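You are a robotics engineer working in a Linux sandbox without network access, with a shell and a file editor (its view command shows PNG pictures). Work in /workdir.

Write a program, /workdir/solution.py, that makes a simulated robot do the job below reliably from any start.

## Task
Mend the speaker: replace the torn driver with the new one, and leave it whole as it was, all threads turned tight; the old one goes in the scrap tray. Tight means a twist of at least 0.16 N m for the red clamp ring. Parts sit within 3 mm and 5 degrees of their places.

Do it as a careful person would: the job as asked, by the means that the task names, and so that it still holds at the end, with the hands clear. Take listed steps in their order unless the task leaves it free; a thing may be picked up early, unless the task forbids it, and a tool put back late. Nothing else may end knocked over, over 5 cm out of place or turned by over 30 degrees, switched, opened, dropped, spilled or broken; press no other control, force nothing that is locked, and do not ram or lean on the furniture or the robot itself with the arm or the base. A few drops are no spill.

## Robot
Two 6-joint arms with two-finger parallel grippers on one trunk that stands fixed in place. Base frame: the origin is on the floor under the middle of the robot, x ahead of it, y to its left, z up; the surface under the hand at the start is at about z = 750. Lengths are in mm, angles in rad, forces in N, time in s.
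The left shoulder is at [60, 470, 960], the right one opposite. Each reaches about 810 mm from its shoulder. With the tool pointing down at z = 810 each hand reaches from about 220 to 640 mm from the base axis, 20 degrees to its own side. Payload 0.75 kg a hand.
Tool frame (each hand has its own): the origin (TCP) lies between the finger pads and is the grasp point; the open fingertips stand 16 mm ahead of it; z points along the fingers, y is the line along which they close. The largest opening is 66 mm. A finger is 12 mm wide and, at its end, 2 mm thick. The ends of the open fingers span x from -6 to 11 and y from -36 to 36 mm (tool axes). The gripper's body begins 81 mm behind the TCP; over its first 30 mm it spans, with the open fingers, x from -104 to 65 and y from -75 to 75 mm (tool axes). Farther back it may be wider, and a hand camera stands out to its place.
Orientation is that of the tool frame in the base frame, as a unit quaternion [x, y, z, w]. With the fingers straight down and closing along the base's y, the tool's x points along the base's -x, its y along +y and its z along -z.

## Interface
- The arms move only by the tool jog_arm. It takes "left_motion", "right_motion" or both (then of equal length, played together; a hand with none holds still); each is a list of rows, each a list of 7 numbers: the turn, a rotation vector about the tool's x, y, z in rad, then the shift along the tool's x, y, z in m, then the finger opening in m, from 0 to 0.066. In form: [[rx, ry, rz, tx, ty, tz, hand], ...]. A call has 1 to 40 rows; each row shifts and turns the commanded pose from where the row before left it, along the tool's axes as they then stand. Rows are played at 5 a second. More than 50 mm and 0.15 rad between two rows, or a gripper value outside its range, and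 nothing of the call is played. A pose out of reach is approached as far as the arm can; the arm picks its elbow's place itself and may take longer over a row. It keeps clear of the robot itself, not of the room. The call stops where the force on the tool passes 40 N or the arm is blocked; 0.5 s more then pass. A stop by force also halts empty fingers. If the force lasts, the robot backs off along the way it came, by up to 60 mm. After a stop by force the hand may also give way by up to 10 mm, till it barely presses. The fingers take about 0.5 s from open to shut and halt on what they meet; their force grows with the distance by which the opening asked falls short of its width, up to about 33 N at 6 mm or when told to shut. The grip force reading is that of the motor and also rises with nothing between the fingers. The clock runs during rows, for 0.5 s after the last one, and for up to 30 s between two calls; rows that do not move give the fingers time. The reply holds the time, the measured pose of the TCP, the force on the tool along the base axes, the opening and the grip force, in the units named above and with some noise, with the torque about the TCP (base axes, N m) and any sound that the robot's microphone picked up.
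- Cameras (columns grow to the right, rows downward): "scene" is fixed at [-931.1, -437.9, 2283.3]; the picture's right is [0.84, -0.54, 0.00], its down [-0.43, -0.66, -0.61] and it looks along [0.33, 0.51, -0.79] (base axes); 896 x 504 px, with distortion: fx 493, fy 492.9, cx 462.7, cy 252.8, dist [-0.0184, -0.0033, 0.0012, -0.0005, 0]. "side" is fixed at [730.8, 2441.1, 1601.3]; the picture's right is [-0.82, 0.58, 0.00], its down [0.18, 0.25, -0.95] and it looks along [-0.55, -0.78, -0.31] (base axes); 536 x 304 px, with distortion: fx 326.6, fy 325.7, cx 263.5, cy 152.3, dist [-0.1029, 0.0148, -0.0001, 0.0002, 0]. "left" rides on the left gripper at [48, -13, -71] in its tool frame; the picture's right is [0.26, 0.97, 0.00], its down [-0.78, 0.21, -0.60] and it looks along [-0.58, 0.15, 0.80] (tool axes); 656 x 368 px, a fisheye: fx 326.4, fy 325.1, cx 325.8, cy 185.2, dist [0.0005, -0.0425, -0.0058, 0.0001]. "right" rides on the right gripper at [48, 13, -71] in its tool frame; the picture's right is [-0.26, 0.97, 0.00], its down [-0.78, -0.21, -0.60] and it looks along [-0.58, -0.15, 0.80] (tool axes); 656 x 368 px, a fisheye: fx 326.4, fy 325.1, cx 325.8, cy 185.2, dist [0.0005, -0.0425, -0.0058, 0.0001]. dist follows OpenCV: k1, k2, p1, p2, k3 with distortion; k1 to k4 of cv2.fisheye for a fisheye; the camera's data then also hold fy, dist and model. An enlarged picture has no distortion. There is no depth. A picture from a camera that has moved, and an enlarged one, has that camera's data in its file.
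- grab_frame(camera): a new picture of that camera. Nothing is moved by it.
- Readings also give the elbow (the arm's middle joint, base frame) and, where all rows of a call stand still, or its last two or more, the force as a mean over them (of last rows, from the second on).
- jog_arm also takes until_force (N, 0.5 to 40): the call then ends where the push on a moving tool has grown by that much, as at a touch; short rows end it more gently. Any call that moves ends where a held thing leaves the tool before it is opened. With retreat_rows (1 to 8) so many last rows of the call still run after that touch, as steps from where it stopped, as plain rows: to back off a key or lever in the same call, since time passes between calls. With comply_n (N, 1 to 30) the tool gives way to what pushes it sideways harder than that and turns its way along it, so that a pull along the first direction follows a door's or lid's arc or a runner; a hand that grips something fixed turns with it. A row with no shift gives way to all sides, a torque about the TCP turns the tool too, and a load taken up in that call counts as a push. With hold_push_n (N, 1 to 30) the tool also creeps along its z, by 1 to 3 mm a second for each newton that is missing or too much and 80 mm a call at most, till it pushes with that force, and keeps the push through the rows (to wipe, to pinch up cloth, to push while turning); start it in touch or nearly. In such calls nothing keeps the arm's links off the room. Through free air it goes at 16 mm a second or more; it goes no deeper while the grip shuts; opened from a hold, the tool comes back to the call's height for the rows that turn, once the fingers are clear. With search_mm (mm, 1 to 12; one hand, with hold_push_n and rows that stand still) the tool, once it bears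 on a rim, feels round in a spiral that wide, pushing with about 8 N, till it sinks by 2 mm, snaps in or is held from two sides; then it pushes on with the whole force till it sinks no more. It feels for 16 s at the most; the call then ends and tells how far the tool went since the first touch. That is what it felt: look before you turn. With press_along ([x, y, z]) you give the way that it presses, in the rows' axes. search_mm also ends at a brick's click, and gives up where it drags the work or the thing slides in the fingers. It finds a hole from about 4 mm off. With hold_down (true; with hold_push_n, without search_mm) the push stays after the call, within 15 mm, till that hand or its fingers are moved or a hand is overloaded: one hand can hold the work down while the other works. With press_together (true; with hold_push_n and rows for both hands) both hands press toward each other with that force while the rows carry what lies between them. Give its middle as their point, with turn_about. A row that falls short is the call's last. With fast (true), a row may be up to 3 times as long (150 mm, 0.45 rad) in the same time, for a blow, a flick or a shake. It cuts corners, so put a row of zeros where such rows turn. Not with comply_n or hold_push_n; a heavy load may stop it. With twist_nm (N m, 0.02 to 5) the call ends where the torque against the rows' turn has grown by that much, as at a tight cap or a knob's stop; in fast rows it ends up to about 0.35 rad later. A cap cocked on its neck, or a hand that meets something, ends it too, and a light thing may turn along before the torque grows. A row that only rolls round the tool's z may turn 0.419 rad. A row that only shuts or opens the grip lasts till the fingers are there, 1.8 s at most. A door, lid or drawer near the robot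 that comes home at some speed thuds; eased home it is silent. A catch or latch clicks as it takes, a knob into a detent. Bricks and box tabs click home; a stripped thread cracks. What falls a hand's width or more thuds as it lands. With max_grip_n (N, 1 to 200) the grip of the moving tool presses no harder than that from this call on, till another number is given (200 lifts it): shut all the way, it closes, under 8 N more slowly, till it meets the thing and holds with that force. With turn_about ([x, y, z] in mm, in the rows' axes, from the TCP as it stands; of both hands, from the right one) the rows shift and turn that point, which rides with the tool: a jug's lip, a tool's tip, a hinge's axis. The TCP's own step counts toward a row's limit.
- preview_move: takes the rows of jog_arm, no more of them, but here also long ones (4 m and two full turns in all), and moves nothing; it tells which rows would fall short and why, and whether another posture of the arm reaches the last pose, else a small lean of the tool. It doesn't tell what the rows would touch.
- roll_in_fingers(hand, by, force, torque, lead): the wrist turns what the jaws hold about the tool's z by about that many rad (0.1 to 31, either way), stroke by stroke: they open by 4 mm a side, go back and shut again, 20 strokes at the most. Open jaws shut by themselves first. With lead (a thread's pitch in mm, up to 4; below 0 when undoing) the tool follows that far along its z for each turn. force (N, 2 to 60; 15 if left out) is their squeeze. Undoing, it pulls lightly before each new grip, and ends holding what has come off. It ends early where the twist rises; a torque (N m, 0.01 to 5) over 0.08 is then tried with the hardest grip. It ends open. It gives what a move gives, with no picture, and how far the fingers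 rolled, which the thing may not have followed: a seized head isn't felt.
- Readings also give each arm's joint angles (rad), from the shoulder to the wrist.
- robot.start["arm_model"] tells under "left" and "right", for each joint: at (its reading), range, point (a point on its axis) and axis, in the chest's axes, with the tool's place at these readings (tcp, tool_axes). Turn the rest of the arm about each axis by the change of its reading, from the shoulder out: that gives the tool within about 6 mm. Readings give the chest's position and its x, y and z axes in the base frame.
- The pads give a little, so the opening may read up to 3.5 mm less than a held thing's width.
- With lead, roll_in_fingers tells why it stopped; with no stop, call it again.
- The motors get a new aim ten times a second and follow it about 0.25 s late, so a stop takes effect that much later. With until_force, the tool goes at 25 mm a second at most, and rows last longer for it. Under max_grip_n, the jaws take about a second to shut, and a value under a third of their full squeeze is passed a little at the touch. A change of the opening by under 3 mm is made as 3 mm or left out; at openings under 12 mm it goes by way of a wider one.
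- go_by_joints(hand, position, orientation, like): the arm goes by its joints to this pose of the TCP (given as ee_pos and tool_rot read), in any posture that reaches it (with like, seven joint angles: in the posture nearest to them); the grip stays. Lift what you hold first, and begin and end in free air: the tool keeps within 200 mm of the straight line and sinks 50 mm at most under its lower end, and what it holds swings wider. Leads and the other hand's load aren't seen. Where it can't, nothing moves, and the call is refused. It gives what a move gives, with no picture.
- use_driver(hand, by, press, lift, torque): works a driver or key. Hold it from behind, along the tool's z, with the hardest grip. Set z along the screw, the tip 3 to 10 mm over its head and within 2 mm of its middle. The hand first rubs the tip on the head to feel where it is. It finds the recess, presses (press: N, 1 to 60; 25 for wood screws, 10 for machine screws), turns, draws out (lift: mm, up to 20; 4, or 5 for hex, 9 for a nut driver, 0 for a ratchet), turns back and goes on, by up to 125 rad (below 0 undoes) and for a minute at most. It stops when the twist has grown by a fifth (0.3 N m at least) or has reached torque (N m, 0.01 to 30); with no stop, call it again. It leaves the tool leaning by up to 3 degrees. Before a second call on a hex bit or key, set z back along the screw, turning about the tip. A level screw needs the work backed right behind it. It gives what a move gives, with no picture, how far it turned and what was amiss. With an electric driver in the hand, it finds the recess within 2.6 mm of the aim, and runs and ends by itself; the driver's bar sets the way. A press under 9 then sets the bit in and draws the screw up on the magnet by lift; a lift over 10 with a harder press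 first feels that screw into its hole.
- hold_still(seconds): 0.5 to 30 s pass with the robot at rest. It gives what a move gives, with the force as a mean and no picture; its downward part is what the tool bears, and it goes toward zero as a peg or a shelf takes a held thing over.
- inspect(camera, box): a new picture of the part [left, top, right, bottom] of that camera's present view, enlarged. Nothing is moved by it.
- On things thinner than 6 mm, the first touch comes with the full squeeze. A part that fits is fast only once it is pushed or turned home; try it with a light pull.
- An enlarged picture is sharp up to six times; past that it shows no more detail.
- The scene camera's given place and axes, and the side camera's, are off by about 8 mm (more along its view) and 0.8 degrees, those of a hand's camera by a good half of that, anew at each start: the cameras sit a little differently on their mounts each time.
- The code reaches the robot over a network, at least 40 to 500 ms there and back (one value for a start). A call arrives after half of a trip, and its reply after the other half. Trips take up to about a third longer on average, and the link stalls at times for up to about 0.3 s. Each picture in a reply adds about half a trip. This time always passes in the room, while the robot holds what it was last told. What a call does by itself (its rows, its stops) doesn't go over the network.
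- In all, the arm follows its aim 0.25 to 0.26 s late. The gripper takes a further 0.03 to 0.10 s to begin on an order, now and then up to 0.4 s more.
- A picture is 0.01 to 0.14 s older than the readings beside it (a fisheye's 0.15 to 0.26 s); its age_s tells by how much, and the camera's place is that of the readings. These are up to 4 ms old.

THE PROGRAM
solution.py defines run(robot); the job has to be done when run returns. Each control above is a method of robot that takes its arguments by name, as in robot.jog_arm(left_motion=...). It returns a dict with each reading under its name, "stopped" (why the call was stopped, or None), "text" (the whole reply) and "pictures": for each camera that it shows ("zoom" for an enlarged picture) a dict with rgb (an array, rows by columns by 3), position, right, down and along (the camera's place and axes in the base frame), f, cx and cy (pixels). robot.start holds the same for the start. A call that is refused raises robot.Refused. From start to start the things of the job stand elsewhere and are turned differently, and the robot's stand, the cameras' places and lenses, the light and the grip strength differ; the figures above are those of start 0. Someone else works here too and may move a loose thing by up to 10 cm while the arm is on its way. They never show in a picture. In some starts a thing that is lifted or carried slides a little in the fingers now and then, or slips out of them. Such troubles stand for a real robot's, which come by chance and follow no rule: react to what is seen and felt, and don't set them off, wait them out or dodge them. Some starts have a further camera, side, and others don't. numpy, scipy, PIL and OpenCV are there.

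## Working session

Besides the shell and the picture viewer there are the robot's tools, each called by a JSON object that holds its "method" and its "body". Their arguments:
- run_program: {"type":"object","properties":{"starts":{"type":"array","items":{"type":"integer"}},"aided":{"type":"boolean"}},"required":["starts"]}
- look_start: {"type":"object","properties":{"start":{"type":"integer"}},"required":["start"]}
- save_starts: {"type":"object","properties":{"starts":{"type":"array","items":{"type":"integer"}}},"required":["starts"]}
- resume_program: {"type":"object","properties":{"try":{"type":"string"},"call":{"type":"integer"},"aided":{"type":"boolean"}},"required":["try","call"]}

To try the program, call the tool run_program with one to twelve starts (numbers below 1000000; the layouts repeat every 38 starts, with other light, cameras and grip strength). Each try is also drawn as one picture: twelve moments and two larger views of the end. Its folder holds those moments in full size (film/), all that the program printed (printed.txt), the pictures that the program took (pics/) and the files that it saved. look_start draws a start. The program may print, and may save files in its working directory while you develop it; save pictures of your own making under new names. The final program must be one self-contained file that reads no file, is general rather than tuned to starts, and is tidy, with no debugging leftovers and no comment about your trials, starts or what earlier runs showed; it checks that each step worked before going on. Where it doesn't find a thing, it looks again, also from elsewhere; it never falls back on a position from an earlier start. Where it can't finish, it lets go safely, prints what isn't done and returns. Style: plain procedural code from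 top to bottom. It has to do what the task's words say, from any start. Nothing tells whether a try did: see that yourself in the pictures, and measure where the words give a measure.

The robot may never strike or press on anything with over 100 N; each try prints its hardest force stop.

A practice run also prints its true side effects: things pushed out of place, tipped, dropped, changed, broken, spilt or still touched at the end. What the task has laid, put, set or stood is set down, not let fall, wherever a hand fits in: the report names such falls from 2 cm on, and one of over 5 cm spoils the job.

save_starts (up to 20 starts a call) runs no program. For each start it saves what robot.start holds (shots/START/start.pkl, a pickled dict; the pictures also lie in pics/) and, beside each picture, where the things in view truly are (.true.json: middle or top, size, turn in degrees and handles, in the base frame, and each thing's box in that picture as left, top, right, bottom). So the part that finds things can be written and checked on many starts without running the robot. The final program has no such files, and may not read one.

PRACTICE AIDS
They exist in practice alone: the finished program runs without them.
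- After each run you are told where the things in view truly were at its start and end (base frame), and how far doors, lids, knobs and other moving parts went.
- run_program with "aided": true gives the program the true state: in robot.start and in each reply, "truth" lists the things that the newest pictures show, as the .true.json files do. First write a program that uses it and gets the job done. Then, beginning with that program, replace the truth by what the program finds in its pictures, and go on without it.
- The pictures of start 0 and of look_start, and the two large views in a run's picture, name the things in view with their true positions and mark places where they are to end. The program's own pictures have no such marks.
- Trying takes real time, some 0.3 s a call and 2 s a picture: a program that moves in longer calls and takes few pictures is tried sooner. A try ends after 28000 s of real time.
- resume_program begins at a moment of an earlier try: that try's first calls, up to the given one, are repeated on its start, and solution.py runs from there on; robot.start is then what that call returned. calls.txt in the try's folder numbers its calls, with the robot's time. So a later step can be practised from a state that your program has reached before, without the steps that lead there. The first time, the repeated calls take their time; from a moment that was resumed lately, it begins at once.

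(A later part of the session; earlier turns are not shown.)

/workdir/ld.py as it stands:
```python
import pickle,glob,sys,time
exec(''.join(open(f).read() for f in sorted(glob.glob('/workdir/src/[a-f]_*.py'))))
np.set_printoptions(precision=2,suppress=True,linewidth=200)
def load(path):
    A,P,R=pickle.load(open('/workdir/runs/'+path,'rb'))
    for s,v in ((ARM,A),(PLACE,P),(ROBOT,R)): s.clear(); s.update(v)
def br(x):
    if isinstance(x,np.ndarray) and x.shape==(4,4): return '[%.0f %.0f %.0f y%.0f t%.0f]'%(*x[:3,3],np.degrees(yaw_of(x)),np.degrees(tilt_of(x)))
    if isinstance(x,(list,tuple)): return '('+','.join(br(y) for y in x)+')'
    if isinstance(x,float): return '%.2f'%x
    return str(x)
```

```bash
cd /workdir && wc -l src/*.py && cat src/e_plan.py
```

```text
  217 src/a_geom.py
  261 src/b_move.py
  240 src/c_vis.py
  558 src/d_find.py
  298 src/e_plan.py
  646 src/f_job.py
 2220 total


# ---------------------------------------------------------------- planning

CELLS = np.mgrid[AREA[0]:AREA[1]:4, AREA[2]:AREA[3]:4, MAT:MAT + 1][..., 0].transpose(1, 2, 0)
LEANS = (0.0, 0.3, 0.45, 0.6)
SWIVELS = (0, 0.4, -0.4, 0.8, -0.8, 1.2, -1.2)
# How far the fingertips go down a thing's sides, where along a box they may, and how wide they open for it.
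DEPTH = {"speaker": 35, "housing": 10, "grille": 13, "ring": 11, "old driver": 6.5, "new driver": 6.5}
ALONG = {"speaker": (0, -14, 14), "housing": (0, -14, 14), "grille": (0, -20, 20, -36, 36)}
OPENING = {"speaker": 66, "housing": 66, "grille": 66, "ring": 60, "old driver": 54, "new driver": 54}


def footprint(name, T, margin):
    """The map's cells under a thing."""
    x, y = np.abs(put(inv(middle_of(name, T)), CELLS)[..., :2]).transpose(2, 0, 1)
    a, b = HALF[name]
    if name in ROUND:
        return np.hypot(x, y) < a + margin
    return np.hypot(np.maximum(x - a, 0), np.maximum(y - b, 0)) < margin


def map_mat(pictures):
    """Note where the teal mat is bare of its pink holder and all else. What a known thing hides is taken to be bare."""
    seen, green, pink = np.zeros((3, *CELLS.shape[:2]))
    for picture in pictures:
        picture = dict(picture, hidden=picture["hidden"].copy())
        for name, T in PLACE.items():
            a, b = HALF[name]
            cover(picture, put(inv(eye(picture)) @ T, corners(name) * [1 + 4 / a, 1 + 4 / b, 1]))
        uv = pixels(picture, put(inv(eye(picture)), CELLS.reshape(-1, 3))).reshape(*CELLS.shape[:2], 2)
        colours, shows = sample(picture["soft"], uv), ~unseen(picture, uv) * (1 if calibrated(picture["hand"]) else 0.1)
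        seen += shows
        green += shows * teal(colours)
        pink += shows * reddish(colours, 1.15)
    surely = cv2.morphologyEx(np.uint8(green > 0.6 * seen), cv2.MORPH_OPEN, np.ones((7, 7)))
    _, patches, sizes, _ = cv2.connectedComponentsWithStats(surely)
    mat = np.argwhere(sizes[patches, cv2.CC_STAT_AREA] * surely > 600)[:, ::-1].astype(np.int32)
    within = cv2.fillConvexPoly(np.zeros_like(surely), cv2.convexHull(mat), 1)
    bare = cv2.morphologyEx(within * (green >= 0.25 * seen), cv2.MORPH_CLOSE, np.ones((3, 3))) > 0
    ROBOT["bare"] = bare & (cv2.morphologyEx(np.uint8(pink > 0.25 * seen), cv2.MORPH_CLOSE, np.ones((7, 7))) == 0)


def relief(*ignored):
    """How high things stand above the mat, cell by cell; what is not bare mat counts as a low obstacle."""
    heights = np.where(ROBOT["bare"], 0.0, 9.0)
    shapes = [(name, T) for name, T in PLACE.items() if name not in ignored]
    shapes += [("ring", T @ shift(BOSS, 0, 10)) for name, T in shapes if name == "housing"]   # the bare boss
    for name, T in shapes:
        heights = np.maximum(heights, footprint(name, T, 2) * (put(T, corners(name))[:, 2].max() - MAT))
    return cv2.dilate(heights, np.ones((3, 3)))


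def cell_of(points):
    return np.clip(np.round((points[..., :2] - CELLS[0, 0, :2]) / 4).astype(int), 0, np.array(CELLS.shape[:2]) - 1)


def height_under(heights, points):
    cells = cell_of(points)
    return heights[cells[..., 0], cells[..., 1]]


def hand_points(opening):
    """Points on the parts of the hand that come lowest, in the tool's axes."""
    half, points = opening / 2, []
    for a, b in (((-3, half, 16), (-12, half + 3, -14)), ((10, half, 16), (14, half + 3, -14)),
                 ((-3, half + 3, 16), (-33, half + 35, -55)), ((10, half + 3, 16), (28, half + 35, -55)),
                 ((55, 0, -74), (55, 24, -74)), ((65, 0, -88), (65, 24, -88)), ((25, 0, -81), (25, 75, -81)),
                 ((-92, 0, -93), (-92, 21, -93)), ((-112, 0, -104), (-112, 21, -104))):
        points += list(np.linspace(a, b, 8))
    return np.vstack([points, np.multiply(points, [1, -1, 1])])


def handy(hand, T):
    return easy(hand, T) and easy(hand, aloft(T))


def workable(hand, T, opening, heights):
    """Whether the hand can come down to this pose from above without meeting anything."""
    if not handy(hand, T):
        return False
    points = put(T, hand_points(opening))
    return (points[:, 2] > MAT + height_under(heights, points) + 2).all()


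def grasp_pose(name, T, turn, lean, along=0.0, depth=None):
    """The tool's pose that has the fingertips at the sides of a thing; turn is from its long axis."""
    tips = put(T, [along, 0, -(depth or DEPTH[name])])
    return tool(tips, yaw_of(T) + turn, lean) @ shift(0 if name == "ring" else -3, 0, -16)


def turns(hand, name, T):
    """The ways round in which a hand may take a thing, the handiest first."""
    ahead = bearing(hand, T) - yaw_of(T)
    if name in ROUND:
        return [ahead + extra for extra in SWIVELS]
    awkwardness = {turn: abs(wrap(turn - ahead)) for turn in (0, np.pi)}
    return [turn for turn in sorted(awkwardness, key=awkwardness.get) if awkwardness[turn] < 2.4]


def on_mat(name, T):
    in_tray = name in ROUND and "tray" in PLACE and (np.abs(gap_between(PLACE["tray"], T)[:2]) < HALF["tray"]).all()
    return T[2, 3] < MAT + HEIGHT[name] + 8 and not in_tray


def ways_to_take(hand, name, T, lean, along, heights):
    """The turns at which a hand can take or leave a thing at this pose; a seat has room round it."""
    return [turn for turn in turns(hand, name, T)
            if workable(hand, grasp_pose(name, T, turn, lean, along), OPENING[name], heights * on_mat(name, T))]


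def direct_leg(name, source, target, leans, heights, alongs=(0,)):
    """How one hand brings a thing from source to target: (hand, (turn, lean, along), target), or None."""
    for along, lean, hand in product(alongs, leans, nearest_first(target)):
        ends = ways_to_take(hand, name, target, lean, along, heights)
        for turn in ways_to_take(hand, name, source, lean, along, heights) if ends else ():
            if name in ROUND:
                return hand, (turn, lean, along), target @ upright(0, 0, 0, ends[0] - turn)
            if turn in ends:
                return hand, (turn, lean, along), target
    return None


def scatter(T):
    """Where a thing may come to stand that is set down at this pose."""
    return (shift(x, y, 0) @ T @ upright(0, 0, 0, turn) for x, y, turn in ((4, 4, 0.04), (4, -4, -0.04), (-3, 0, 0)))


def leans_for(name):
    return LEANS if name == "grille" or on_mat(name, PLACE[name]) else LEANS[:1]


def can_take(name):
    return bool(direct_leg(name, PLACE[name], PLACE[name], leans_for(name), relief(name), ALONG.get(name, (0,))))


def next_leg(name, target, leans):
    """The first leg of a thing's way to a target and whether it is the last, or None; else it ends on the bare mat."""
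    if not can_take(name):
        return None
    source, heights, alongs, first_leans = PLACE[name], relief(name), ALONG.get(name, (0,)), leans_for(name)
    leg = direct_leg(name, source, target, [lean for lean in leans if lean in first_leans], heights, alongs[:3])
    if leg:
        return leg, True
    for onward_leans in dict.fromkeys((leans, LEANS)):   # if need be, a leaning hand brings it nearer in between
        fallback = None
        for spot in free_spots(name, between(source, target, 0.5)):
            onward = direct_leg(name, spot, target, onward_leans, heights)
            leg = onward and direct_leg(name, source, spot, first_leans, heights, alongs)
            if leg and all(direct_leg(name, T, target, onward_leans, heights) for T in scatter(spot)):
                return leg, False
            fallback = fallback or leg
        if fallback:
            return fallback, False
    return None


def free_spots(name, near, lanes=()):
    """Poses at which a thing can stand on bare mat: first the near ones that are roomy and off these lanes."""
    free = np.uint8(relief(name) == 0)
    for other in ROBOT["fallen"] & set(PLACE) - {name}:
        free[footprint(other, PLACE[other], 30)] = 0
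    quiet = free.copy()
    for lane in lanes:
        cv2.line(quiet, *[cell_of(T[:3, 3])[::-1].tolist() for T in lane], 0, 10)
    rooms = [4 * cv2.distanceTransform(area, cv2.DIST_L2, 5) for area in (free, quiet)]
    middles = CELLS[:80:3, ::3].reshape(-1, 3)
    a, b = HALF[name]
    core = corners(name) * [1 - 8 / a, 1 - 8 / b, 0]
    core = np.vstack([core, core / 2])
    spots = []
    for swivel in [0] if name in ROUND else np.arange(-1.2, 1.21, 0.15):
        yaw = yaw_of(near) + swivel
        points = middles[:, None] + put(upright(0, 0, 0, yaw), core)
        margin, berth = [height_under(room, points).min(1) - 8 for room in rooms]
        cost = np.linalg.norm(middles[:, :2] - near[:2, 3], axis=1) + 70 * abs(swivel)
        cost += 6 * np.maximum(0, 25 - margin) + 4 * np.maximum(0, 45 - berth)
        spots += [(c, x, y, yaw) for c, (x, y, _) in zip(cost[margin > 6], middles[margin > 6])]
    for _, x, y, yaw in sorted(spots):
        yield upright(x, y, MAT + HEIGHT[name], yaw)


def worker_for(speaker, spare=0):
    """The hand that best reaches the boss and the middle of a speaker from straight above, or None."""
    def strain(hand):
        return max(stretch(hand, tool((*put(speaker, [x, 0, 0])[:2], TRAVEL), 0)) for x in (0, BOSS))

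    hand = min(HANDS, key=strain)
    return hand if strain(hand) < REACH - spare else None


def pull_poses(speaker, puller):
    """Both hands lean apart along the speaker: one on the grille, the other below it on the housing."""
    end = SIDE[puller] * np.sign(speaker[1, 0])
    turn = np.pi * (end > 0)
    return {puller: grasp_pose("speaker", speaker, turn, 0.8, 2 * end, 12),
            OTHER[puller]: grasp_pose("speaker", speaker, turn + np.pi, 0.85, -12 * end, 40)}


def puller_for(speaker, heights, spare=0):
    """The hand that pulls the grille off a speaker at this pose, or None if the job cannot be done there."""
    worker = worker_for(speaker, spare + 10)
    for puller in (worker, OTHER[worker]) if worker else ():
        if all(workable(hand, T, 66, heights) and stretch(hand, T) < REACH - spare
               for hand, T in pull_poses(speaker, puller).items()):
            return puller
    return None


def work_spot(name):
    """The nearest pose at which a thing is in comfortable reach; the speaker, of both hands."""
    heights = relief(name)
    for spare in (45, 25, 0):
        for spot in free_spots(name, PLACE[name]):
            if all(worker_for(T, spare + 10) and (name != "speaker" or puller_for(T, heights, spare))
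                   for T in scatter(spot)):
                return spot
    raise RuntimeError("there is no room on the mat for the %s" % name)


def drivers_ways():
    """The poses that each driver has yet to pass: where it is, where it is handed from arm to arm, and its seat."""
    ways = []
    for name, leans in (("old driver", LEANS), ("new driver", LEANS[:1])):
        if name in PLACE and SEAT[name][0] in PLACE:
            leg, last = next_leg(name, seat_of(name), leans) or (None, True)
            ways.append([PLACE[name], *([] if last else [leg[2]]), seat_of(name)])
    return ways


def spot_aside(hand):
    """Where the hand can leave what it holds: if possible out of the way, and one leg from the housing."""
    name, grasp, heights = ARM[hand]["holds"], ARM[hand]["grasp"], relief()
    ways, best, least = drivers_ways(), ARM[hand]["source"], np.inf
    relays = [T for way in ways for T in way[1:-1]]
    for spot in free_spots(name, held(hand), [lane for way in ways for lane in zip(way, way[1:])]):
        flaws = 2 * any((np.abs(gap_between(spot, T)[:2]) < np.add(HALF[name], 45)).all() for T in relays)
        if flaws < least and workable(hand, spot @ inv(grasp), OPENING[name], heights):
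            if name in SEAT:
                flaws += not all(direct_leg(name, T, seat_of(name), LEANS[:1], heights) for T in scatter(spot))
            if flaws < least:
                best, least = spot, flaws
            if least == 0:
                break
    return best


def askew_grasp(name, heading, lean, beyond):
    """The tool's pose nearest to this heading and lean that closes across a round part, however that lies."""
    T = tool(put(PLACE[name], [0, 0, 4 - HEIGHT[name] if overturned(PLACE[name]) else -4.7]), heading, lean)
    hinge = np.cross(PLACE[name][:3, 2], T[:3, 1])
    skew = np.arcsin(PLACE[name][:3, 2] @ T[:3, 1])
    T[:3, :3] = rot(skew * hinge / (np.linalg.norm(hinge) + 1e-9)) @ T[:3, :3]
    return T @ shift(-4, 0, beyond - 16), skew


def lookout(T):
    """A pose short of a grasp from which the camera sees what is to be taken."""
    return raised(T, 60) if T[2, 0] > 0 else T @ shift(0, 0, -60)


def way_to_stand(name, opening, beyond, heights):
    """How to take a fallen round part and stand it up: (hand, opening, grasp's figures, the tool's last pose), or None.

    One grasp turns it by a quarter turn at most; an overturned part is first laid on its side."""
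    ways = []
    headings = axis_heading(PLACE[name]) + np.arange(24) * np.pi / 12
    for heading, lean in product(headings, (0, -0.2, 0.35, -0.38, 0.65, -0.55, 0.85)):
        T, skew = askew_grasp(name, heading, lean, beyond)
        x, _, z = PLACE[name][:3, 2] @ T[:3, :3]
        last_lean = np.clip(np.arctan2(-x, -z), -0.55, 0.95)
        left_over = abs(np.arctan2(-x, -z) - last_lean)
        cost = 2 * left_over + abs(skew) + 0.3 * abs(lean) + 0.3 * abs(last_lean)
        if abs(skew) < 0.5 and left_over < 1.9:
            cost += sum(distance(T, tried) < 20 and np.linalg.norm(gap_between(T, tried)[3:]) < 0.7
                        for tried in ROBOT["tried"])
            ways += [(cost + stretch(hand, T) / 1000, hand, (heading, lean, beyond), last_lean) for hand in HANDS
                     if workable(hand, T, opening, heights) and workable(hand, lookout(T), opening, heights)]
    spots = list(free_spots(name, PLACE[name]))[:300]
    for _, hand, figures, last_lean in sorted(ways):
        body = put(inv(askew_grasp(name, *figures)[0]) @ PLACE[name], corners(name))
        for spot, swivel in product(spots, (0, 0.7, -0.7, 1.4, -1.4, 2.1, -2.1)):
            T = tool((*spot[:2, 3], 0), bearing(hand, spot) + swivel, last_lean)
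            T = raised(T, MAT - put(T, body)[:, 2].min())
            if workable(hand, T, OPENING[name], heights):
                return hand, opening, figures, T
    return None


def room_for(name):
    """The nearest loose neighbour of a thing that can be moved away, and where to; or None."""
    for margin, (other, T) in product((8, 16, 28), PLACE.items()):
        loose = other not in (name, "tray") and on_mat(other, T) and not lies(T) and not lies_on(name, other)
        if loose and (footprint(name, PLACE[name], margin) & footprint(other, T, 1)).any():
            spot = work_spot(other)
            if next_leg(other, spot, LEANS):
                return other, spot
    return None
```

```bash
cd /workdir && cat legtest.py && cat build.sh && cat ed.py
```

```text
exec(open('/workdir/ld.py').read())
import os
rng=np.random.default_rng(int(sys.argv[1]))
def simulate(name,leans):
    log=[]
    for k in range(6):
        if name!='ring' and 'driver' not in name or True:
            if SEAT[name][0]=='housing' and not worker_for(PLACE['housing']): return 'housing',log
        t=time.time(); w=next_leg(name,seat_of(name),leans)
        if not w: return 'none' if can_take(name) else 'cannot take',log
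        (hand,way,stop),last=w; log.append((hand[0],way[1],br(stop),round(time.time()-t,1)))
        if last: return 'ok%d'%(k+1),log
        PLACE[name]=stop
    return 'loop',log
if sys.argv[1]=='0':
    load('051_start119/state.pkl'); PLACE.pop('speaker')
    PLACE['housing']=upright(422,-99,787,np.radians(-73)); PLACE['grille']=upright(519,-30,783,np.radians(-70)); PLACE['ring']=seat_of('ring'); PLACE['new driver']=seat_of('new driver')
    print(simulate('grille',LEANS[:1]))
    load('051_start123/state.pkl'); print(simulate('old driver',LEANS))
cps=[f for r in ('039','046','049','051') for f in sorted(glob.glob('runs/%s_*/cp*.pkl'%r))]
rng.shuffle(cps); from collections import Counter; C=Counter(); t0=time.time()
for f in cps:
    if time.time()-t0>420: break
    load(f[5:])
    if 'grille' not in PLACE or 'housing' not in PLACE: continue
    for rep in range(3):
        load(f[5:])
        name=rng.choice([n for n in ('grille','grille','ring','new driver') if n in PLACE and on_mat(n,PLACE[n])])
        for _ in range(50):
            a=rng.uniform(0,6.28); d=rng.uniform(43,100); T=shift(d*np.cos(a),d*np.sin(a),0)@PLACE[name]@upright(0,0,0,rng.uniform(-0.1,0.1))
            if relief(name)[footprint(name,T,1)].max()==0: break
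        else: continue
        PLACE[name]=T; r,log=simulate(name,LEANS[:1]); C[name,r]+=1
        if not r.startswith('ok'): print(f[5:],name,br(T),'housing',br(PLACE['housing']),r,log[:2])
print(sorted(C.items()))
#!/bin/sh
# dev build: sources + dev helpers + given experiment files
cat src/[a-f]_*.py dev.py "$@" > solution.py
def sub(path, old, new):
    path='/workdir/src/'+path if '/' not in path else path
    s=open(path).read()
    assert s.count(old)==1, (path, s.count(old), old[:70])
    open(path,'w').write(s.replace(old,new))
def swap(path, name, new):
    "replace a top-level function"
    import re
    path='/workdir/src/'+path
    s=open(path).read()
    m=re.search(r'^def %s\(.*?(?=^\S|\Z)(?<=\n)' % name + '', s[s.index('def %s('%name):].replace('def %s('%name,'def %s('%name,1), re.S|re.M) if False else None
    a=s.index('\ndef %s('%name)+1
    m=re.search(r'\n\n\n(?=\S)', s[a:])
    b=a+m.end() if m else len(s)
    new=new.strip('\n')
    open(path,'w').write(s[:a]+(new+('\n\n\n' if m else '\n') if new else '')+s[b:])
```

```bash
cd /workdir && cat src/f_job.py | head -330
```

```text
# ---------------------------------------------------------------- taking and laying

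def find(hand, name, heading=None):
    """Look at a thing where it should stand. If it stands elsewhere, the step has to be planned anew."""
    before = PLACE[name]
    if not look_at(hand, name, heading):
        locate(name)
    if has_moved(name, before):
        raise Mishap("the %s has moved" % name)


def confirm(hand, name, picture=None, sure=0.0):
    """Measure a thing anew from where the hand is; a match below sure only tells that it is still there."""
    before = PLACE[name]
    shown = see(hand, name, picture)
    astray = name in ("speaker", "grille") and distance(before, PLACE[name]) < 30   # the rows of holes mislead a fit
    if shown < sure and (astray or not has_moved(name, before)):
        note(name, before)
    if not shown or has_moved(name, before):
        raise Mishap("the %s is not where it was" % name)


def shut(hand, name):
    if abs(grip(hand, 0) - WIDTH[name]) > 2.5:
        raise Mishap("the fingers missed the %s" % name)
    ARM[hand]["grips"] = name


def come_round(hand, goal, above):
    """Line the open fingers up this far above a grasp and lower them to it."""
    move(hand, raised(goal, above), step=8)
    settle(hand, raised(goal, above), 1.2, 4)
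    move(hand, goal, step=4, free=False)
    if where(hand)[2, 3] > goal[2, 3] + 6:
        raise Mishap("the fingers came down on something")
    settle(hand, goal, 0.9, 2)


def reach_for(hand, name, way):
    """Bring the open fingers to the sides of a thing."""
    def goal():
        return grasp_pose(name, PLACE[name], *way)

    ARM[hand]["opening"] = OPENING[name]
    find(hand, name, yaw_of(PLACE[name]) + way[0])
    travel(hand, raised(goal(), DEPTH[name] + 25))
    confirm(hand, name, None, 0.7 if name in ROUND else 0.85)
    come_round(hand, goal(), DEPTH[name] + 9)


def note_grasp(hand, name):
    riders = {rider: inv(PLACE[name]) @ PLACE[rider] for rider in riders_of(name)}
    for rider in riders:
        del PLACE[rider]
    grasp = inv(where(hand)) @ PLACE[name]
    grasp[1, 3] = 0
    ARM[hand].update(holds=name, grasp=grasp, riders=riders, source=PLACE.pop(name), maps=[])
    ROBOT["fallen"].discard(name)
    if not lies(held(hand)) and see_held(hand) and distance(held(hand), ARM[hand]["source"]) > 15:
        let_go(hand)
        raise Mishap("the %s has moved" % name)


def note_release(hand, T):
    arm = ARM[hand]
    PLACE[arm["holds"]], arm["holds"] = T, None
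    PLACE.update({rider: T @ seat for rider, seat in arm["riders"].items()})


def holding_at(hand, T):
    """The tool's pose that has the held thing at this pose."""
    return T @ inv(ARM[hand]["grasp"])


def carry(hand, target, extra=0):
    """Bring the held thing over a pose, low, but clear of all that stands on the way."""
    arm, start, heights = ARM[hand], held(hand), relief()
    points = np.vstack([corners(arm["holds"]) * [size, size, 1] for size in (0.4, 0.8, 1.15)]
                       + [put(inv(arm["grasp"]), hand_points(arm["width"]))])
    length = max(distance(start, target), 60 * abs(wrap(yaw_of(target) - yaw_of(start))))
    way = [level(between(start, target, s)) for s in np.linspace(0, 1, int(length / 10) + 2)]
    margin = extra + (10 if arm["holds"] in ROUND else 28)   # a box may tilt in the fingers, and the arm sags under it
    clear = MAT + margin + np.array([(height_under(heights, put(T, points)) - points[:, 2]).max() for T in way])
    steps = np.abs(np.arange(len(way))[:, None] - np.arange(len(way)))
    tops = (clear - 7 * np.maximum(0, steps - 2)).max(1)
    if start[2, 3] < tops[0] - 3:
        move(hand, raised(where(hand), tops[0] - start[2, 3]), step=5, free=False)
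    move(hand, *[holding_at(hand, raised(T, top - T[2, 3])) for T, top in zip(way[1:], tops[1:])], step=15)


def let_go(hand):
    name, T = ARM[hand]["holds"], held(hand)
    note_release(hand, T if tilt_of(T) > 1.2 else level(T))
    relax(hand)
    grip(hand, OPENING[name])
    move(hand, raised(where(hand), DEPTH[name] + 12), step=4)


def set_down(hand, spot, extra=0):
    """Stand the held thing on the mat or in the tray. Where it does not come down, two more spots are tried."""
    arm, name = ARM[hand], ARM[hand]["holds"]
    carry(hand, spot, extra)
    see_held(hand)
    for step in (14, 7, 0, -7):   # it may hang lower than it seems to, so feel for the touch
        if held(hand)[2, 3] > spot[2, 3] + step:
            move(hand, holding_at(hand, raised(spot, step)), step=3.5, free=False)
        above = held(hand)[2, 3] - spot[2, 3]
        if above > step + 6:
            break
    if above < 12:
        arm["grasp"] = inv(where(hand)) @ raised(held(hand), -above)
    elif len(arm["maps"]) < 2 and (name != "speaker" or latched()):
        arm["maps"].append(ROBOT["bare"])
        ROBOT["bare"] = ROBOT["bare"] & ~footprint(name, spot, 1)
        raise Mishap("something lies where the %s was to stand" % name)
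    elif arm["maps"]:   # the spots were not to blame
        ROBOT["bare"] = arm["maps"][0]
    let_go(hand)


def target_of(hand):
    """The seat of the held part; a round one keeps a turn that suits the arm."""
    name = ARM[hand]["holds"]
    seat, T = seat_of(name), held(hand)
    if name not in ROUND:
        return seat
    yaw = yaw_of(T) + wrap(bearing(hand, seat) - bearing(hand, T))
    targets = [upright(*seat[:3, 3], yaw + extra) for extra in SWIVELS]
    return max(targets, key=lambda target: handy(hand, holding_at(hand, target)))


def fit_in(hand, entry, rest):
    """Lower the held part into its seat. It meets that at the height entry above it and comes to lie at rest."""
    name = ARM[hand]["holds"]
    for x, y in ((0, 0), (0, 0), (1.3, 0), (-1.3, 0), (0, 1.2), (0, -1.2)):
        carry(hand, target_of(hand))
        picture = photo(hand)
        see_held(hand, picture)
        if name in ROUND:
            confirm(hand, "housing", picture, 0.85)
        target = target_of(hand) @ shift(x, y, 0)
        thread_through(hand, holding_at(hand, raised(target, entry)), entry - rest + 6)
        if held(hand)[2, 3] < target[2, 3] + (entry + rest) / 2 or name == "grille" and latched():
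            return
    raise Mishap("the %s does not go in" % name)


def stand_up(name):
    """Take a round part that lies askew or hemmed in and stand it on the open mat; or else make room for that."""
    ROBOT["fallen"].add(name)
    look_for(name)
    heights = relief(name)
    way = way_to_stand(name, OPENING[name], 5, heights)
    neighbour = not way and room_for(name)
    if neighbour:
        return bring(*neighbour)
    way = way or way_to_stand(name, WIDTH[name] + 9, 2.5, cv2.erode(heights, np.ones((3, 3))))
    if not way:
        raise Mishap("no hand can take the %s as it lies" % name)
    hand, opening, figures, end = way
    ROBOT["tried"].append(askew_grasp(name, *figures)[0])
    ARM[hand]["opening"] = opening
    park(OTHER[hand])
    travel(hand, lookout(askew_grasp(name, *figures)[0]))
    confirm(hand, name, None, 0.7)
    come_round(hand, askew_grasp(name, *figures)[0], 32)
    shut(hand, "magnet" if name != "ring" and overturned(PLACE[name]) else name)
    note_grasp(hand, name)
    travel(hand, raised(end, 12))
    move(hand, raised(end, -5), step=2.5, free=False)
    let_go(hand)
    take_stock(name)


def plan(name, target, leans):
    way = next_leg(name, target, leans)
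    if not way:
        for other in [other for other, T in PLACE.items() if other == name or on_mat(other, T)]:
            look_for(other)
        raise Mishap("no hand can bring the %s to its place" % name)
    return way


def press_on(hand):
    """Press the grille down until it snaps on. Tells whether it did."""
    for force in (10, 16, 22, 28):
        if bear_down(hand, force)["stopped"] or latched():
            break
    return latched()


def close_grille():
    """Press the grille back on with the fingertips if it has been heard coming loose."""
    if not latched():
        (hand, way, _), _ = plan("speaker", PLACE["speaker"], LEANS)
        ARM[hand]["opening"] = 40
        find(hand, "speaker")
        touch = grasp_pose("speaker", level(PLACE["speaker"]), *way, depth=2)
        travel(hand, raised(touch, 15))
        move(hand, touch, step=3, free=False)
        snapped = press_on(hand)
        relax(hand)
        find(hand, "speaker")
        if not snapped:
            note_open()
            raise Mishap("the grille stays loose")


def fetch(name, leans, target=None):
    """Take a thing with a hand that reaches the target, or its seat, handing it on by way of the mat if need be."""
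    for _ in range(6):
        if name in ROUND and (lies(PLACE[name]) or not can_take(name)):
            stand_up(name)
            continue
        if name == "speaker":
            close_grille()
        (hand, way, stop), last = plan(name, seat_of(name) if target is None else target, leans)
        if last and target is None:
            find(hand, SEAT[name][0], yaw_of(stop) + way[0])
            if name == "grille":
                travel(hand, raised(grasp_pose(name, seat_of(name), *way), 25))
                confirm(hand, "housing", None, 0.85)
        reach_for(hand, name, way)
        shut(hand, name)
        if name == "speaker" and not latched():
            raise Mishap("the grip has loosened the grille")
        note_grasp(hand, name)
        if last:
            return hand
        set_down(hand, stop)
    raise Mishap("the %s cannot be brought within reach" % name)


def is_seated(name, within):
    return name in PLACE and (np.abs(gap_between(seat_of(name), PLACE[name])[:3]) < within).all()


def looks_seated(hand, name, within):
    """See whether a part lies in its seat."""
    host = SEAT[name][0]
    for turn in (0, 0.6):
        if not look_at(hand, host, bearing(hand, PLACE[host]) + turn):
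            locate(host)
        if see(hand, name) and is_seated(name, within):
            return True
    locate(name)
    return False


def tray_filled():
    """See whether something covers part of the tray's floor."""
    hand = nearest_first(PLACE["tray"])[0]
    if not look_at(hand, "tray"):
        return False
    picture, floor = photo(hand), np.mgrid[-38:39:3, -28:29:3, -8:-7].reshape(3, -1).T
    return (~reddish(colours_at(picture, inv(eye(picture)) @ PLACE["tray"], floor), 1.3)).sum() > 0.045 * len(floor)


def take_stock(name):
    """See where a thing that slipped out has landed, and whether the housing has stayed put."""
    if name == "old driver" and tray_filled():
        return note(name, seat_of(name))
    ROBOT["fallen"].add(name)
    look_for(name)
    if name == "grille" and is_seated(name, (10, 10, 14)):
        note_closed()
    elif "housing" in PLACE and name not in ("housing", "grille"):
        place = PLACE.pop(name)
        look_for("housing")
        PLACE[name] = place
    if name in PLACE and on_mat(name, PLACE[name]) and not lies(PLACE[name]):
        ROBOT["fallen"].discard(name)


def note_open():
    """From now on, take the speaker for the parts that it is made of."""
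    PLACE["grille"] = T = PLACE.pop("speaker")
    PLACE["housing"] = upright(*T[:2, 3], MAT + HEIGHT["housing"], yaw_of(T))
    PLACE["old driver" if "new driver" in PLACE else "new driver"] = seat_of("new driver")
    PLACE["ring"] = seat_of("ring")


def note_closed():
    PLACE["speaker"] = PLACE.pop("grille")
    for name in ("housing", "ring", "old driver", "new driver"):
        if name in PLACE and distance(PLACE[name], PLACE["speaker"]) < 35:
            del PLACE[name]


def withdraw(hand):
    """Take the grille up off the housing, then over the ring and away from the other hand."""
    for _ in range(3):
        lift = MAT + HEIGHT["speaker"] + 31 - held(hand)[2, 3]
        if lift > 3:
            move(hand, raised(where(hand), lift), step=4, free=False)
    start = raised(where(hand), max(0, MAT + HEIGHT["speaker"] + 46 - held(hand)[2, 3]))
    away = start[:3, 2] * [-1, -1, 0] / np.linalg.norm(start[:2, 2])
    move(hand, shift(*10 * away) @ start, shift(*70 * away) @ start, step=6)


def clear_hands():
    """Put down what the hands hold, open them and take them out of the way. Looks for what has slipped out."""
    lost = []
    for hand in sorted(HANDS, key=lambda hand: -where(hand)[2, 3]):
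        arm = ARM[hand]
        name = arm["holds"]
        if name and not arm["grips"]:
            lost.append(name)
            note_release(hand, upright(*held(hand)[:2, 3], MAT + HEIGHT[name], yaw_of(held(hand))))
        if arm["holds"] == "grille" and ARM[OTHER[hand]]["grips"]:
            withdraw(hand)
        if not arm["holds"] and not arm["parked"]:
            arm.update(grips=None, anchored=False)
            relax(hand)
            if arm["width"] > 25:
                grip(hand, min(66, arm["width"] + 18))
            move(hand, aloft(where(hand)), step=8, free=False)
            arm["opening"] = 66
            park(hand)
    for hand in HANDS:
        if ARM[hand]["holds"]:
            see_held(hand)
            set_down(hand, spot_aside(hand), 12)
            park(hand)
    for name in lost:
        take_stock(name)
```

```bash
cd /workdir && cat src/f_job.py | tail -n +331
```

```text
# ---------------------------------------------------------------- the ring's thread

STROKE = 2.7   # the wrist rolls this far either way
FREE = 4.8     # the ring rests this far above its seat where its thread begins
PITCH = 1.5


def regrip_ring(hand, angle, way):
    """Open the fingers round the ring on the boss, roll to this angle and grip it anew, ready to turn it that way."""
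    arm = ARM[hand]
    relax(hand)
    if arm["opening"] == 0:
        grip(hand, 55)
    leads = []
    for goal in (angle - 0.1 * way, angle):
        roll(hand, goal, 0.35)
        leads.append(arm["order"][5] - arm["q"][5])
    arm["play"][5] = sorted(leads)
    confirm(hand, "ring")
    T = where(hand)
    settle(hand, grasp_pose("ring", PLACE["ring"], np.arctan2(-T[0, 1], T[1, 1]) - yaw_of(PLACE["ring"]), 0), 1.0)
    shut(hand, "ring")


def twist(hand):
    """The torque that the wrist's roll bears, beyond its friction."""
    arm = ARM[hand]
    lead = arm["order"][5] - arm["q"][5]
    return abs(lead - np.clip(lead, *arm["play"][5])) * STIFFNESS[5]


def housing_turn(hand):
    """By how much the housing has turned on the mat since it was last seen."""
    before = PLACE["housing"]
    see(hand, "housing")
    return wrap(yaw_of(PLACE["housing"]) - yaw_of(before))


def lifts_off(hand):
    """Try whether the gripped ring comes away without the housing."""
    start, housing, ring = where(hand), PLACE["housing"], PLACE["ring"]
    move(hand, raised(start, 10), step=2, free=False)
    picture = photo(hand)
    PLACE["ring"] = raised(ring, where(hand)[2, 3] - start[2, 3])
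    see(hand, "ring", picture)
    top = PLACE.pop("ring")
    see(hand, "housing", picture)
    PLACE["ring"] = top
    if top[2, 3] > seat_of("ring")[2, 3] + FREE + 3.5:
        return True
    move(hand, start, step=2, free=False)
    note("housing", housing)
    PLACE["ring"] = ring
    return False


def loosen(hand):
    """Break the gripped ring loose. Pressing down keeps the housing from turning along."""
    for force in (12, 17, 23):
        bear_down(hand, force)
        roll(hand, rolled(hand) + 0.7, 0.07)
        if abs(housing_turn(hand)) < 0.1 and twist(hand) < 0.15:
            return
    raise Mishap("the ring does not come loose")


def unscrew(hand):
    """Undo the ring and lift it off."""
    enough = 2 * np.pi * FREE / PITCH
    regrip_ring(hand, 0 if ROBOT["undone"] > enough else -STROKE, 1)
    for stroke in range(8):
        if ROBOT["undone"] > enough and lifts_off(hand):
            ROBOT["threaded"] = False
            note_grasp(hand, "ring")
            move(hand, raised(where(hand), 18), step=4, free=False)
            roll(hand, 0, 0.3)
            return
        if stroke:
            regrip_ring(hand, -STROKE, 1)
        start = rolled(hand)
        if stroke == 0:
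            loosen(hand)
        bear_down(hand, 3)
        roll(hand, STROKE, 0.3)
        ROBOT["undone"] += rolled(hand) - start
    raise Mishap("the ring does not come off")


def tighten(hand):
    """Under a firm press, wind the wrist on in small steps. Tells whether the ring took the full twist."""
    regrip_ring(hand, min(STROKE, rolled(hand) + 1.5), -1)
    bear_down(hand, 15)
    twists = [0.0]
    for count in range(1, 37):
        roll(hand, ARM[hand]["order"][5] * roll_sense(hand) - (0.02 if twists[-1] > 0.3 else 0.04), 0.025)
        twists.append(twist(hand))
        if min(twists[-2:]) > 0.34 or count > 16 and np.mean(twists[-14:]) > 0.22:
            return True
        if count > 12 and np.mean(twists[-12:]) < 0.05:
            break
    return False


def screw_on(hand):
    """Run the gripped ring down its thread. Tells whether it got tight."""
    ROBOT["threaded"] = True
    quick = 2 * np.pi * (min(FREE, PLACE["ring"][2, 3] - seat_of("ring")[2, 3]) / PITCH - 0.9)
    for stroke in range(10):
        if stroke:
            regrip_ring(hand, STROKE, -1)
        bear_down(hand, 6)
        start = rolled(hand)
        stopped = quick > 0 and roll(hand, max(-STROKE, start - quick), 0.25, twist_nm=0.15)["stopped"]
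        quick -= start - rolled(hand)
        if not stopped and rolled(hand) > 0.1 - STROKE:
            quick = 0
            stopped = roll(hand, -STROKE, 0.08, twist_nm=0.08)["stopped"]
        if stopped and tighten(hand):
            return True
    return False


# ---------------------------------------------------------------- the steps
# Each step does what is left of it, so that it can be begun anew after a mishap.

def bring(name, target):
    hand = fetch(name, LEANS, target)
    set_down(hand, target)
    find(hand, name)


def housing_hand():
    """The hand that works on the housing, which is first brought within its reach if need be."""
    if not worker_for(PLACE["housing"]):
        bring("housing", work_spot("housing"))
    hand = worker_for(PLACE["housing"])
    if not hand:
        raise Mishap("the housing is out of reach")
    return hand


def pull_grille():
    """Hold the housing down with one hand and pull the grille off with the other. Gives that hand."""
    puller = puller_for(PLACE["speaker"], relief("speaker"), 20)
    if not puller:
        bring("speaker", work_spot("speaker"))
        close_grille()
        calibrate()
        puller = puller_for(PLACE["speaker"], relief("speaker"), 20) or puller_for(PLACE["speaker"], relief("speaker"))
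    if not puller:
        raise Mishap("the speaker is not within reach of both hands")
    holder = OTHER[puller]
    find(holder, "speaker")
    for hand, above in ((holder, 48), (puller, 20)):
        ARM[hand]["opening"] = 66
        travel(hand, raised(pull_poses(PLACE["speaker"], puller)[hand] @ shift(0, 0, -70), 25))
        before = PLACE["speaker"]
        if hand == holder:
            confirm(hand, "speaker", None, 0.68)
        elif see(hand, "speaker", None, 5) < 0.68 or distance(before, PLACE["speaker"]) > 5:
            PLACE["speaker"] = before
        come_round(hand, pull_poses(PLACE["speaker"], puller)[hand], above)
        shut(hand, "speaker")
    grasp = inv(where(puller)) @ PLACE["speaker"]
    start = {hand: where(hand) for hand in HANDS}
    for lift in [*range(4, 37, 4), 12, 30, 38, 44, 12, 40, 50]:
        move(puller, raised(start[puller], lift), step=2, free=False)
        rise = {hand: where(hand)[2, 3] - start[hand][2, 3] for hand in HANDS}
        if rise[puller] - rise[holder] > 7:
            break
    else:
        raise Mishap("the grille does not come off")
    note_open()
    ARM[puller].update(holds="grille", grips="grille", grasp=grasp, riders={}, source=PLACE.pop("grille"), maps=[])
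    withdraw(puller)
    relax(holder)
    grip(holder, 66)
    move(holder, raised(where(holder), 45), step=5)
    park(holder)
    see_held(puller)
    return puller


def put_aside(name):
    """Take a part that has come to lie on the housing off it."""
    if not on_mat(name, PLACE[name]):
        hand = fetch(name, LEANS, PLACE[name])
        set_down(hand, spot_aside(hand))


def remove_grille():
    if "speaker" in PLACE:
        hand = pull_grille()
        set_down(hand, spot_aside(hand))
    put_aside("grille")


def ring_on_boss():
    return ROBOT["threaded"] or is_seated("ring", (3, 3, FREE + 3))


def reach_for_ring():
    """Bring a hand's open fingers round the ring on the boss. Gives that hand."""
    hand = housing_hand()
    find(hand, "housing")
    seat = seat_of("ring")
    PLACE["ring"] = raised(seat, np.clip(PLACE["ring"][2, 3] - seat[2, 3], 0, FREE))
    reach_for(hand, "ring", (turns(hand, "ring", PLACE["ring"])[0], 0))
    return hand


def remove_ring():
    if ring_on_boss():
        hand = reach_for_ring()
        unscrew(hand)
        set_down(hand, spot_aside(hand))
    put_aside("ring")


def scrap_old_driver():
    if not is_seated("old driver", (36, 26, 12)):
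        hand = fetch("old driver", LEANS)
        carry(hand, target_of(hand))
        confirm(hand, "tray")
        set_down(hand, target_of(hand))
        if not looks_seated(hand, "old driver", (36, 26, 12)):
            raise Mishap("the torn driver does not lie in the tray")


def insert_new_driver():
    if not is_seated("new driver", (2, 2, 2.5)):
        housing_hand()
        hand = fetch("new driver", LEANS[:1])
        fit_in(hand, 15, 0)
        let_go(hand)
        if not looks_seated(hand, "new driver", (2, 2, 2.5)):
            raise Mishap("the new driver does not sit in the housing")


def refit_ring():
    if ring_on_boss():
        hand = reach_for_ring()
        shut(hand, "ring")
    else:
        housing_hand()
        hand = fetch("ring", LEANS[:1])
        fit_in(hand, 15.5, FREE)
        note_release(hand, level(held(hand)))
    tight = screw_on(hand)
    relax(hand)
    grip(hand, 55)
    move(hand, raised(where(hand), 25), step=4)
    if not (looks_seated(hand, "ring", (2, 2, 1.5)) and tight):
        ROBOT["undone"] = 2 * np.pi * (PLACE["ring"][2, 3] - seat_of("ring")[2, 3]) / PITCH
        remove_ring()
        insert_new_driver()
        raise Mishap("the ring did not run down tight")


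def refit_grille():
    housing_hand()
    hand = fetch("grille", LEANS[:1])
    ROBOT["heard"] = "pop"
    for _ in range(3):
        fit_in(hand, 8, 2)
        if press_on(hand):
            let_go(hand)
            return note_closed()
    raise Mishap("the grille does not snap on")


def return_speaker():
    """Stand the speaker where it stood at first, and see that its grille is still fast."""
    home = ROBOT["home"]
    if "speaker" not in PLACE:
        put_aside("grille")
        refit_grille()
    look_for("speaker")
    if distance(PLACE["speaker"], home) > 25 or abs(wrap(yaw_of(PLACE["speaker"]) - yaw_of(home))) > 0.25:
        bring("speaker", home)
    close_grille()


def attempt(step):
    for tries in range(10):
        try:
            if tries:
                clear_hands()
            return step()
        except Mishap as mishap:
            print("Once more:", mishap)
    raise RuntimeError("ten attempts have failed")


def run(robot):
    set_up(robot)
    steps = {"look over the mat": survey,
             "take the grille off": remove_grille,
             "take the clamp ring off": remove_ring,
             "put the torn driver in the scrap tray": scrap_old_driver,
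             "put the new driver in": insert_new_driver,
             "screw the clamp ring tight": refit_ring,
             "press the grille on": refit_grille,
             "put the speaker back": return_speaker,
             "clear the hands": clear_hands}
    for k, step in enumerate(steps.values()):
        try:
            attempt(step)
        except (RuntimeError, robot.Refused) as reason:
            print("Stopped: %s. Not done: %s." % (reason, ", ".join(list(steps)[k:])))
            try:
                attempt(clear_hands)
            except (RuntimeError, robot.Refused) as reason:
                print("The hands are not clear: %s." % reason)
            return
    print("The speaker is mended.")
```

```bash
cd /workdir && cat ld.py && cat src/a_geom.py
```

```text
import pickle,glob,sys,time
exec(''.join(open(f).read() for f in sorted(glob.glob('/workdir/src/[a-f]_*.py'))))
np.set_printoptions(precision=2,suppress=True,linewidth=200)
def load(path):
    A,P,R=pickle.load(open('/workdir/runs/'+path,'rb'))
    for s,v in ((ARM,A),(PLACE,P),(ROBOT,R)): s.clear(); s.update(v)
def br(x):
    if isinstance(x,np.ndarray) and x.shape==(4,4): return '[%.0f %.0f %.0f y%.0f t%.0f]'%(*x[:3,3],np.degrees(yaw_of(x)),np.degrees(tilt_of(x)))
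    if isinstance(x,(list,tuple)): return '('+','.join(br(y) for y in x)+')'
    if isinstance(x,float): return '%.2f'%x
    return str(x)
"""Mend the speaker: grille off, clamp ring off, driver swapped, ring tight, grille on.

Lengths are in mm, angles in rad; poses are 4 x 4 matrices in the base frame.
"""
from itertools import product

import cv2
import numpy as np
from scipy.spatial import ConvexHull
from scipy.spatial.transform import Rotation

HANDS = ("left", "right")
SIDE = {"left": 1, "right": -1}
OTHER = {"left": "right", "right": "left"}
UP = np.array([0.0, 0.0, 1.0])
MAT = 757.0      # height of the work mat
TRAVEL = 865.0   # from this height on an empty hand passes over everything on the mat

ROBOT = {}       # the robot and its newest readings
ARM = {}         # per hand: kinematics, calibration, last command, what it holds
PLACE = {}       # per standing thing: the pose of the middle of its top face


class Mishap(Exception):
    """A step did not work out; it is tried anew after another look."""


# ---------------------------------------------------------------- geometry

def rot(v):
    return cv2.Rodrigues(np.asarray(v, float))[0]


def rotvec(R):
    return Rotation.from_matrix(R[:3, :3]).as_rotvec()


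def frame(R=np.eye(3), t=(0, 0, 0)):
    T = np.eye(4)
    T[:3, :3], T[:3, 3] = R, t
    return T


def shift(x, y, z):
    return frame(t=(x, y, z))


def upright(x, y, z, yaw=0.0):
    return frame(rot([0, 0, yaw]), (x, y, z))


def inv(T):
    return frame(T[:3, :3].T, -T[:3, :3].T @ T[:3, 3])


def put(T, points):
    return np.asarray(points, float) @ T[:3, :3].T + T[:3, 3]


def nudge(x):
    return frame(rot(x[3:6]), x[:3])


def gap_between(A, B):
    """The shift and turn that lead from pose A to pose B, in A's axes."""
    D = inv(A) @ B
    return np.r_[D[:3, 3], rotvec(D)]


def yaw_of(T):
    return np.arctan2(T[1, 0], T[0, 0])


def tilt_of(T):
    return np.arccos(np.clip(T[2, 2], -1, 1))


def lies(T):
    """Whether a thing lies on its side or leans."""
    return tilt_of(T) > 0.17


def overturned(T):
    return tilt_of(T) > 2.3


def on_side(position, heading, tilt):
    return upright(*position, heading) @ frame(rot([0, tilt, 0]))


def axis_heading(T):
    return np.arctan2(T[1, 2], T[0, 2])


def wrap(angle):
    return (angle + np.pi) % (2 * np.pi) - np.pi


def tool(position, heading, lean=0.0):
    """Fingers down, the camera looking toward heading; lean tips the fingers that way too."""
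    return frame(rot([0, 0, heading]) @ np.diag([-1.0, 1, -1]) @ rot([0, -lean, 0]), position)


def raised(T, by):
    return shift(0, 0, by) @ T


def aloft(T):
    return raised(T, max(0.0, TRAVEL - T[2, 3]))


def level(T):
    return upright(*T[:3, 3], yaw_of(T))


def distance(A, B):
    return np.linalg.norm(A[:2, 3] - B[:2, 3])


def between(A, B, s):
    R = A[:3, :3] @ rot(s * rotvec(A[:3, :3].T @ B[:3, :3]))
    return frame(R, (1 - s) * A[:3, 3] + s * B[:3, 3])


# ---------------------------------------------------------------- kinematics

JOINTS = [0, 1, 3, 4, 5, 6]
SPAN, REACH = 606.0, 588.0   # from shoulder to wrist: with the arm straight, and at most in work
MOUNT = {"left": frame(rot([-0.544, -0.4183, 1.2641]), (48, -12.8, -70.7)),
         "right": frame(rot([-0.4484, -0.5822, 1.759]), (48, 12.8, -70.7))}


def square_up(R):
    U, _, Vt = np.linalg.svd(np.asarray(R, float))
    return U @ Vt


def forward(hand, q):
    """The tool's pose and its Jacobian at these joint angles."""
    arm = ARM[hand]
    R, t = np.eye(3), np.zeros(3)
    points, axes = np.zeros((6, 3)), np.zeros((6, 3))
    for j in range(6):
        points[j], axes[j] = R @ arm["point"][j] + t, R @ arm["axis"][j]
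        R = R @ rot(arm["axis"][j] * (q[j] - arm["at"][j]))
        t = points[j] - R @ arm["point"][j]
    T = frame(R, t) @ arm["tool"]
    return T, np.vstack([np.cross(axes, T[:3, 3] - points).T, axes.T])


def true_tool(hand, q, fault=None):
    """Where the tool really is at these motor angles, given the joints' offsets and sag."""
    fault = ARM[hand]["fault"] if fault is None else fault
    return forward(hand, q + fault[:6] + fault[6:12] * forward(hand, q)[1][2] / 500)


def true_camera(hand, q, fault=None):
    fault = ARM[hand]["fault"] if fault is None else fault
    return true_tool(hand, q, fault)[0] @ ARM[hand]["mount"] @ nudge(fault[12:])


def solve(hand, goal, q):
    """The motor angles near q that bring the tool nearest to goal, and by how much they miss it."""
    scale, damping, least = np.array([1, 1, 1, 200, 200, 200]), 4.0, np.inf
    low, high = ARM[hand]["range"].T
    for _ in range(40):
        T, J = true_tool(hand, np.array(q))
        miss = scale * np.r_[goal[:3, 3] - T[:3, 3], rotvec(goal[:3, :3] @ T[:3, :3].T)]
        if np.linalg.norm(miss) < least:
            J = J * scale[:, None]
            best, least, normal, pull = np.array(q), np.linalg.norm(miss), J.T @ J, J.T @ miss
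            damping = max(4, damping / 3)
        else:
            damping *= 10
        if least < 0.01:
            break
        step = np.linalg.solve(normal + damping * np.eye(6), pull)
        q = np.clip(best + step * min(1, 0.4 / (np.abs(step).max() + 1e-9)), low + 0.03, high - 0.03)
    return best, least


def stretch(hand, goal):
    """How far the wrist is from the shoulder."""
    return np.linalg.norm(put(goal, [0, 0, -200]) - ARM[hand]["point"][1])


def nearest_first(T):
    """The hands, the one on this pose's side first."""
    return HANDS if T[1, 3] > 0 else HANDS[::-1]


def bearing(hand, T):
    """The direction from the shoulder to a pose."""
    x, y = T[:2, 3] - ARM[hand]["point"][0, :2]
    return np.arctan2(y, x)


def easy(hand, goal):
    """Whether a pose lies well within reach, with the wrist bent and not wound up."""
    length = stretch(hand, goal)
    if not 240 < length < REACH:
        return False
    wrist = goal @ shift(0, 0, -200)
    slope = np.arcsin((wrist[2, 3] - ARM[hand]["point"][1, 2]) / length) - np.arccos(length / SPAN)
    _, across, along = goal[:3, :3].T @ rot([0, 0, bearing(hand, wrist)]) @ rot([0, -slope, 0])
    hinge = np.cross([1, 0, 0], along)
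    hinge /= np.linalg.norm(hinge) + 1e-9
    return 0.33 < np.arccos(along[0]) < 2.0 and hinge[1] > 0 and hinge @ across > -0.9


def posture(hand, goal):
    """The elbow-up, unflipped posture for a pose, or None if there is none."""
    radial = bearing(hand, goal @ shift(0, 0, -200))
    turn = wrap(np.arctan2(-goal[0, 1], goal[1, 1]) - radial)
    seed = [radial * ARM[hand]["axis"][0][2], 0.55, 1.2, 0, 1.3, SIDE[hand] * np.clip(turn, -2.9, 2.9)]
    q, miss = solve(hand, goal, seed)
    return q if miss < 0.1 and q[4] > 0.15 and abs(q[3]) < 2 else None
```

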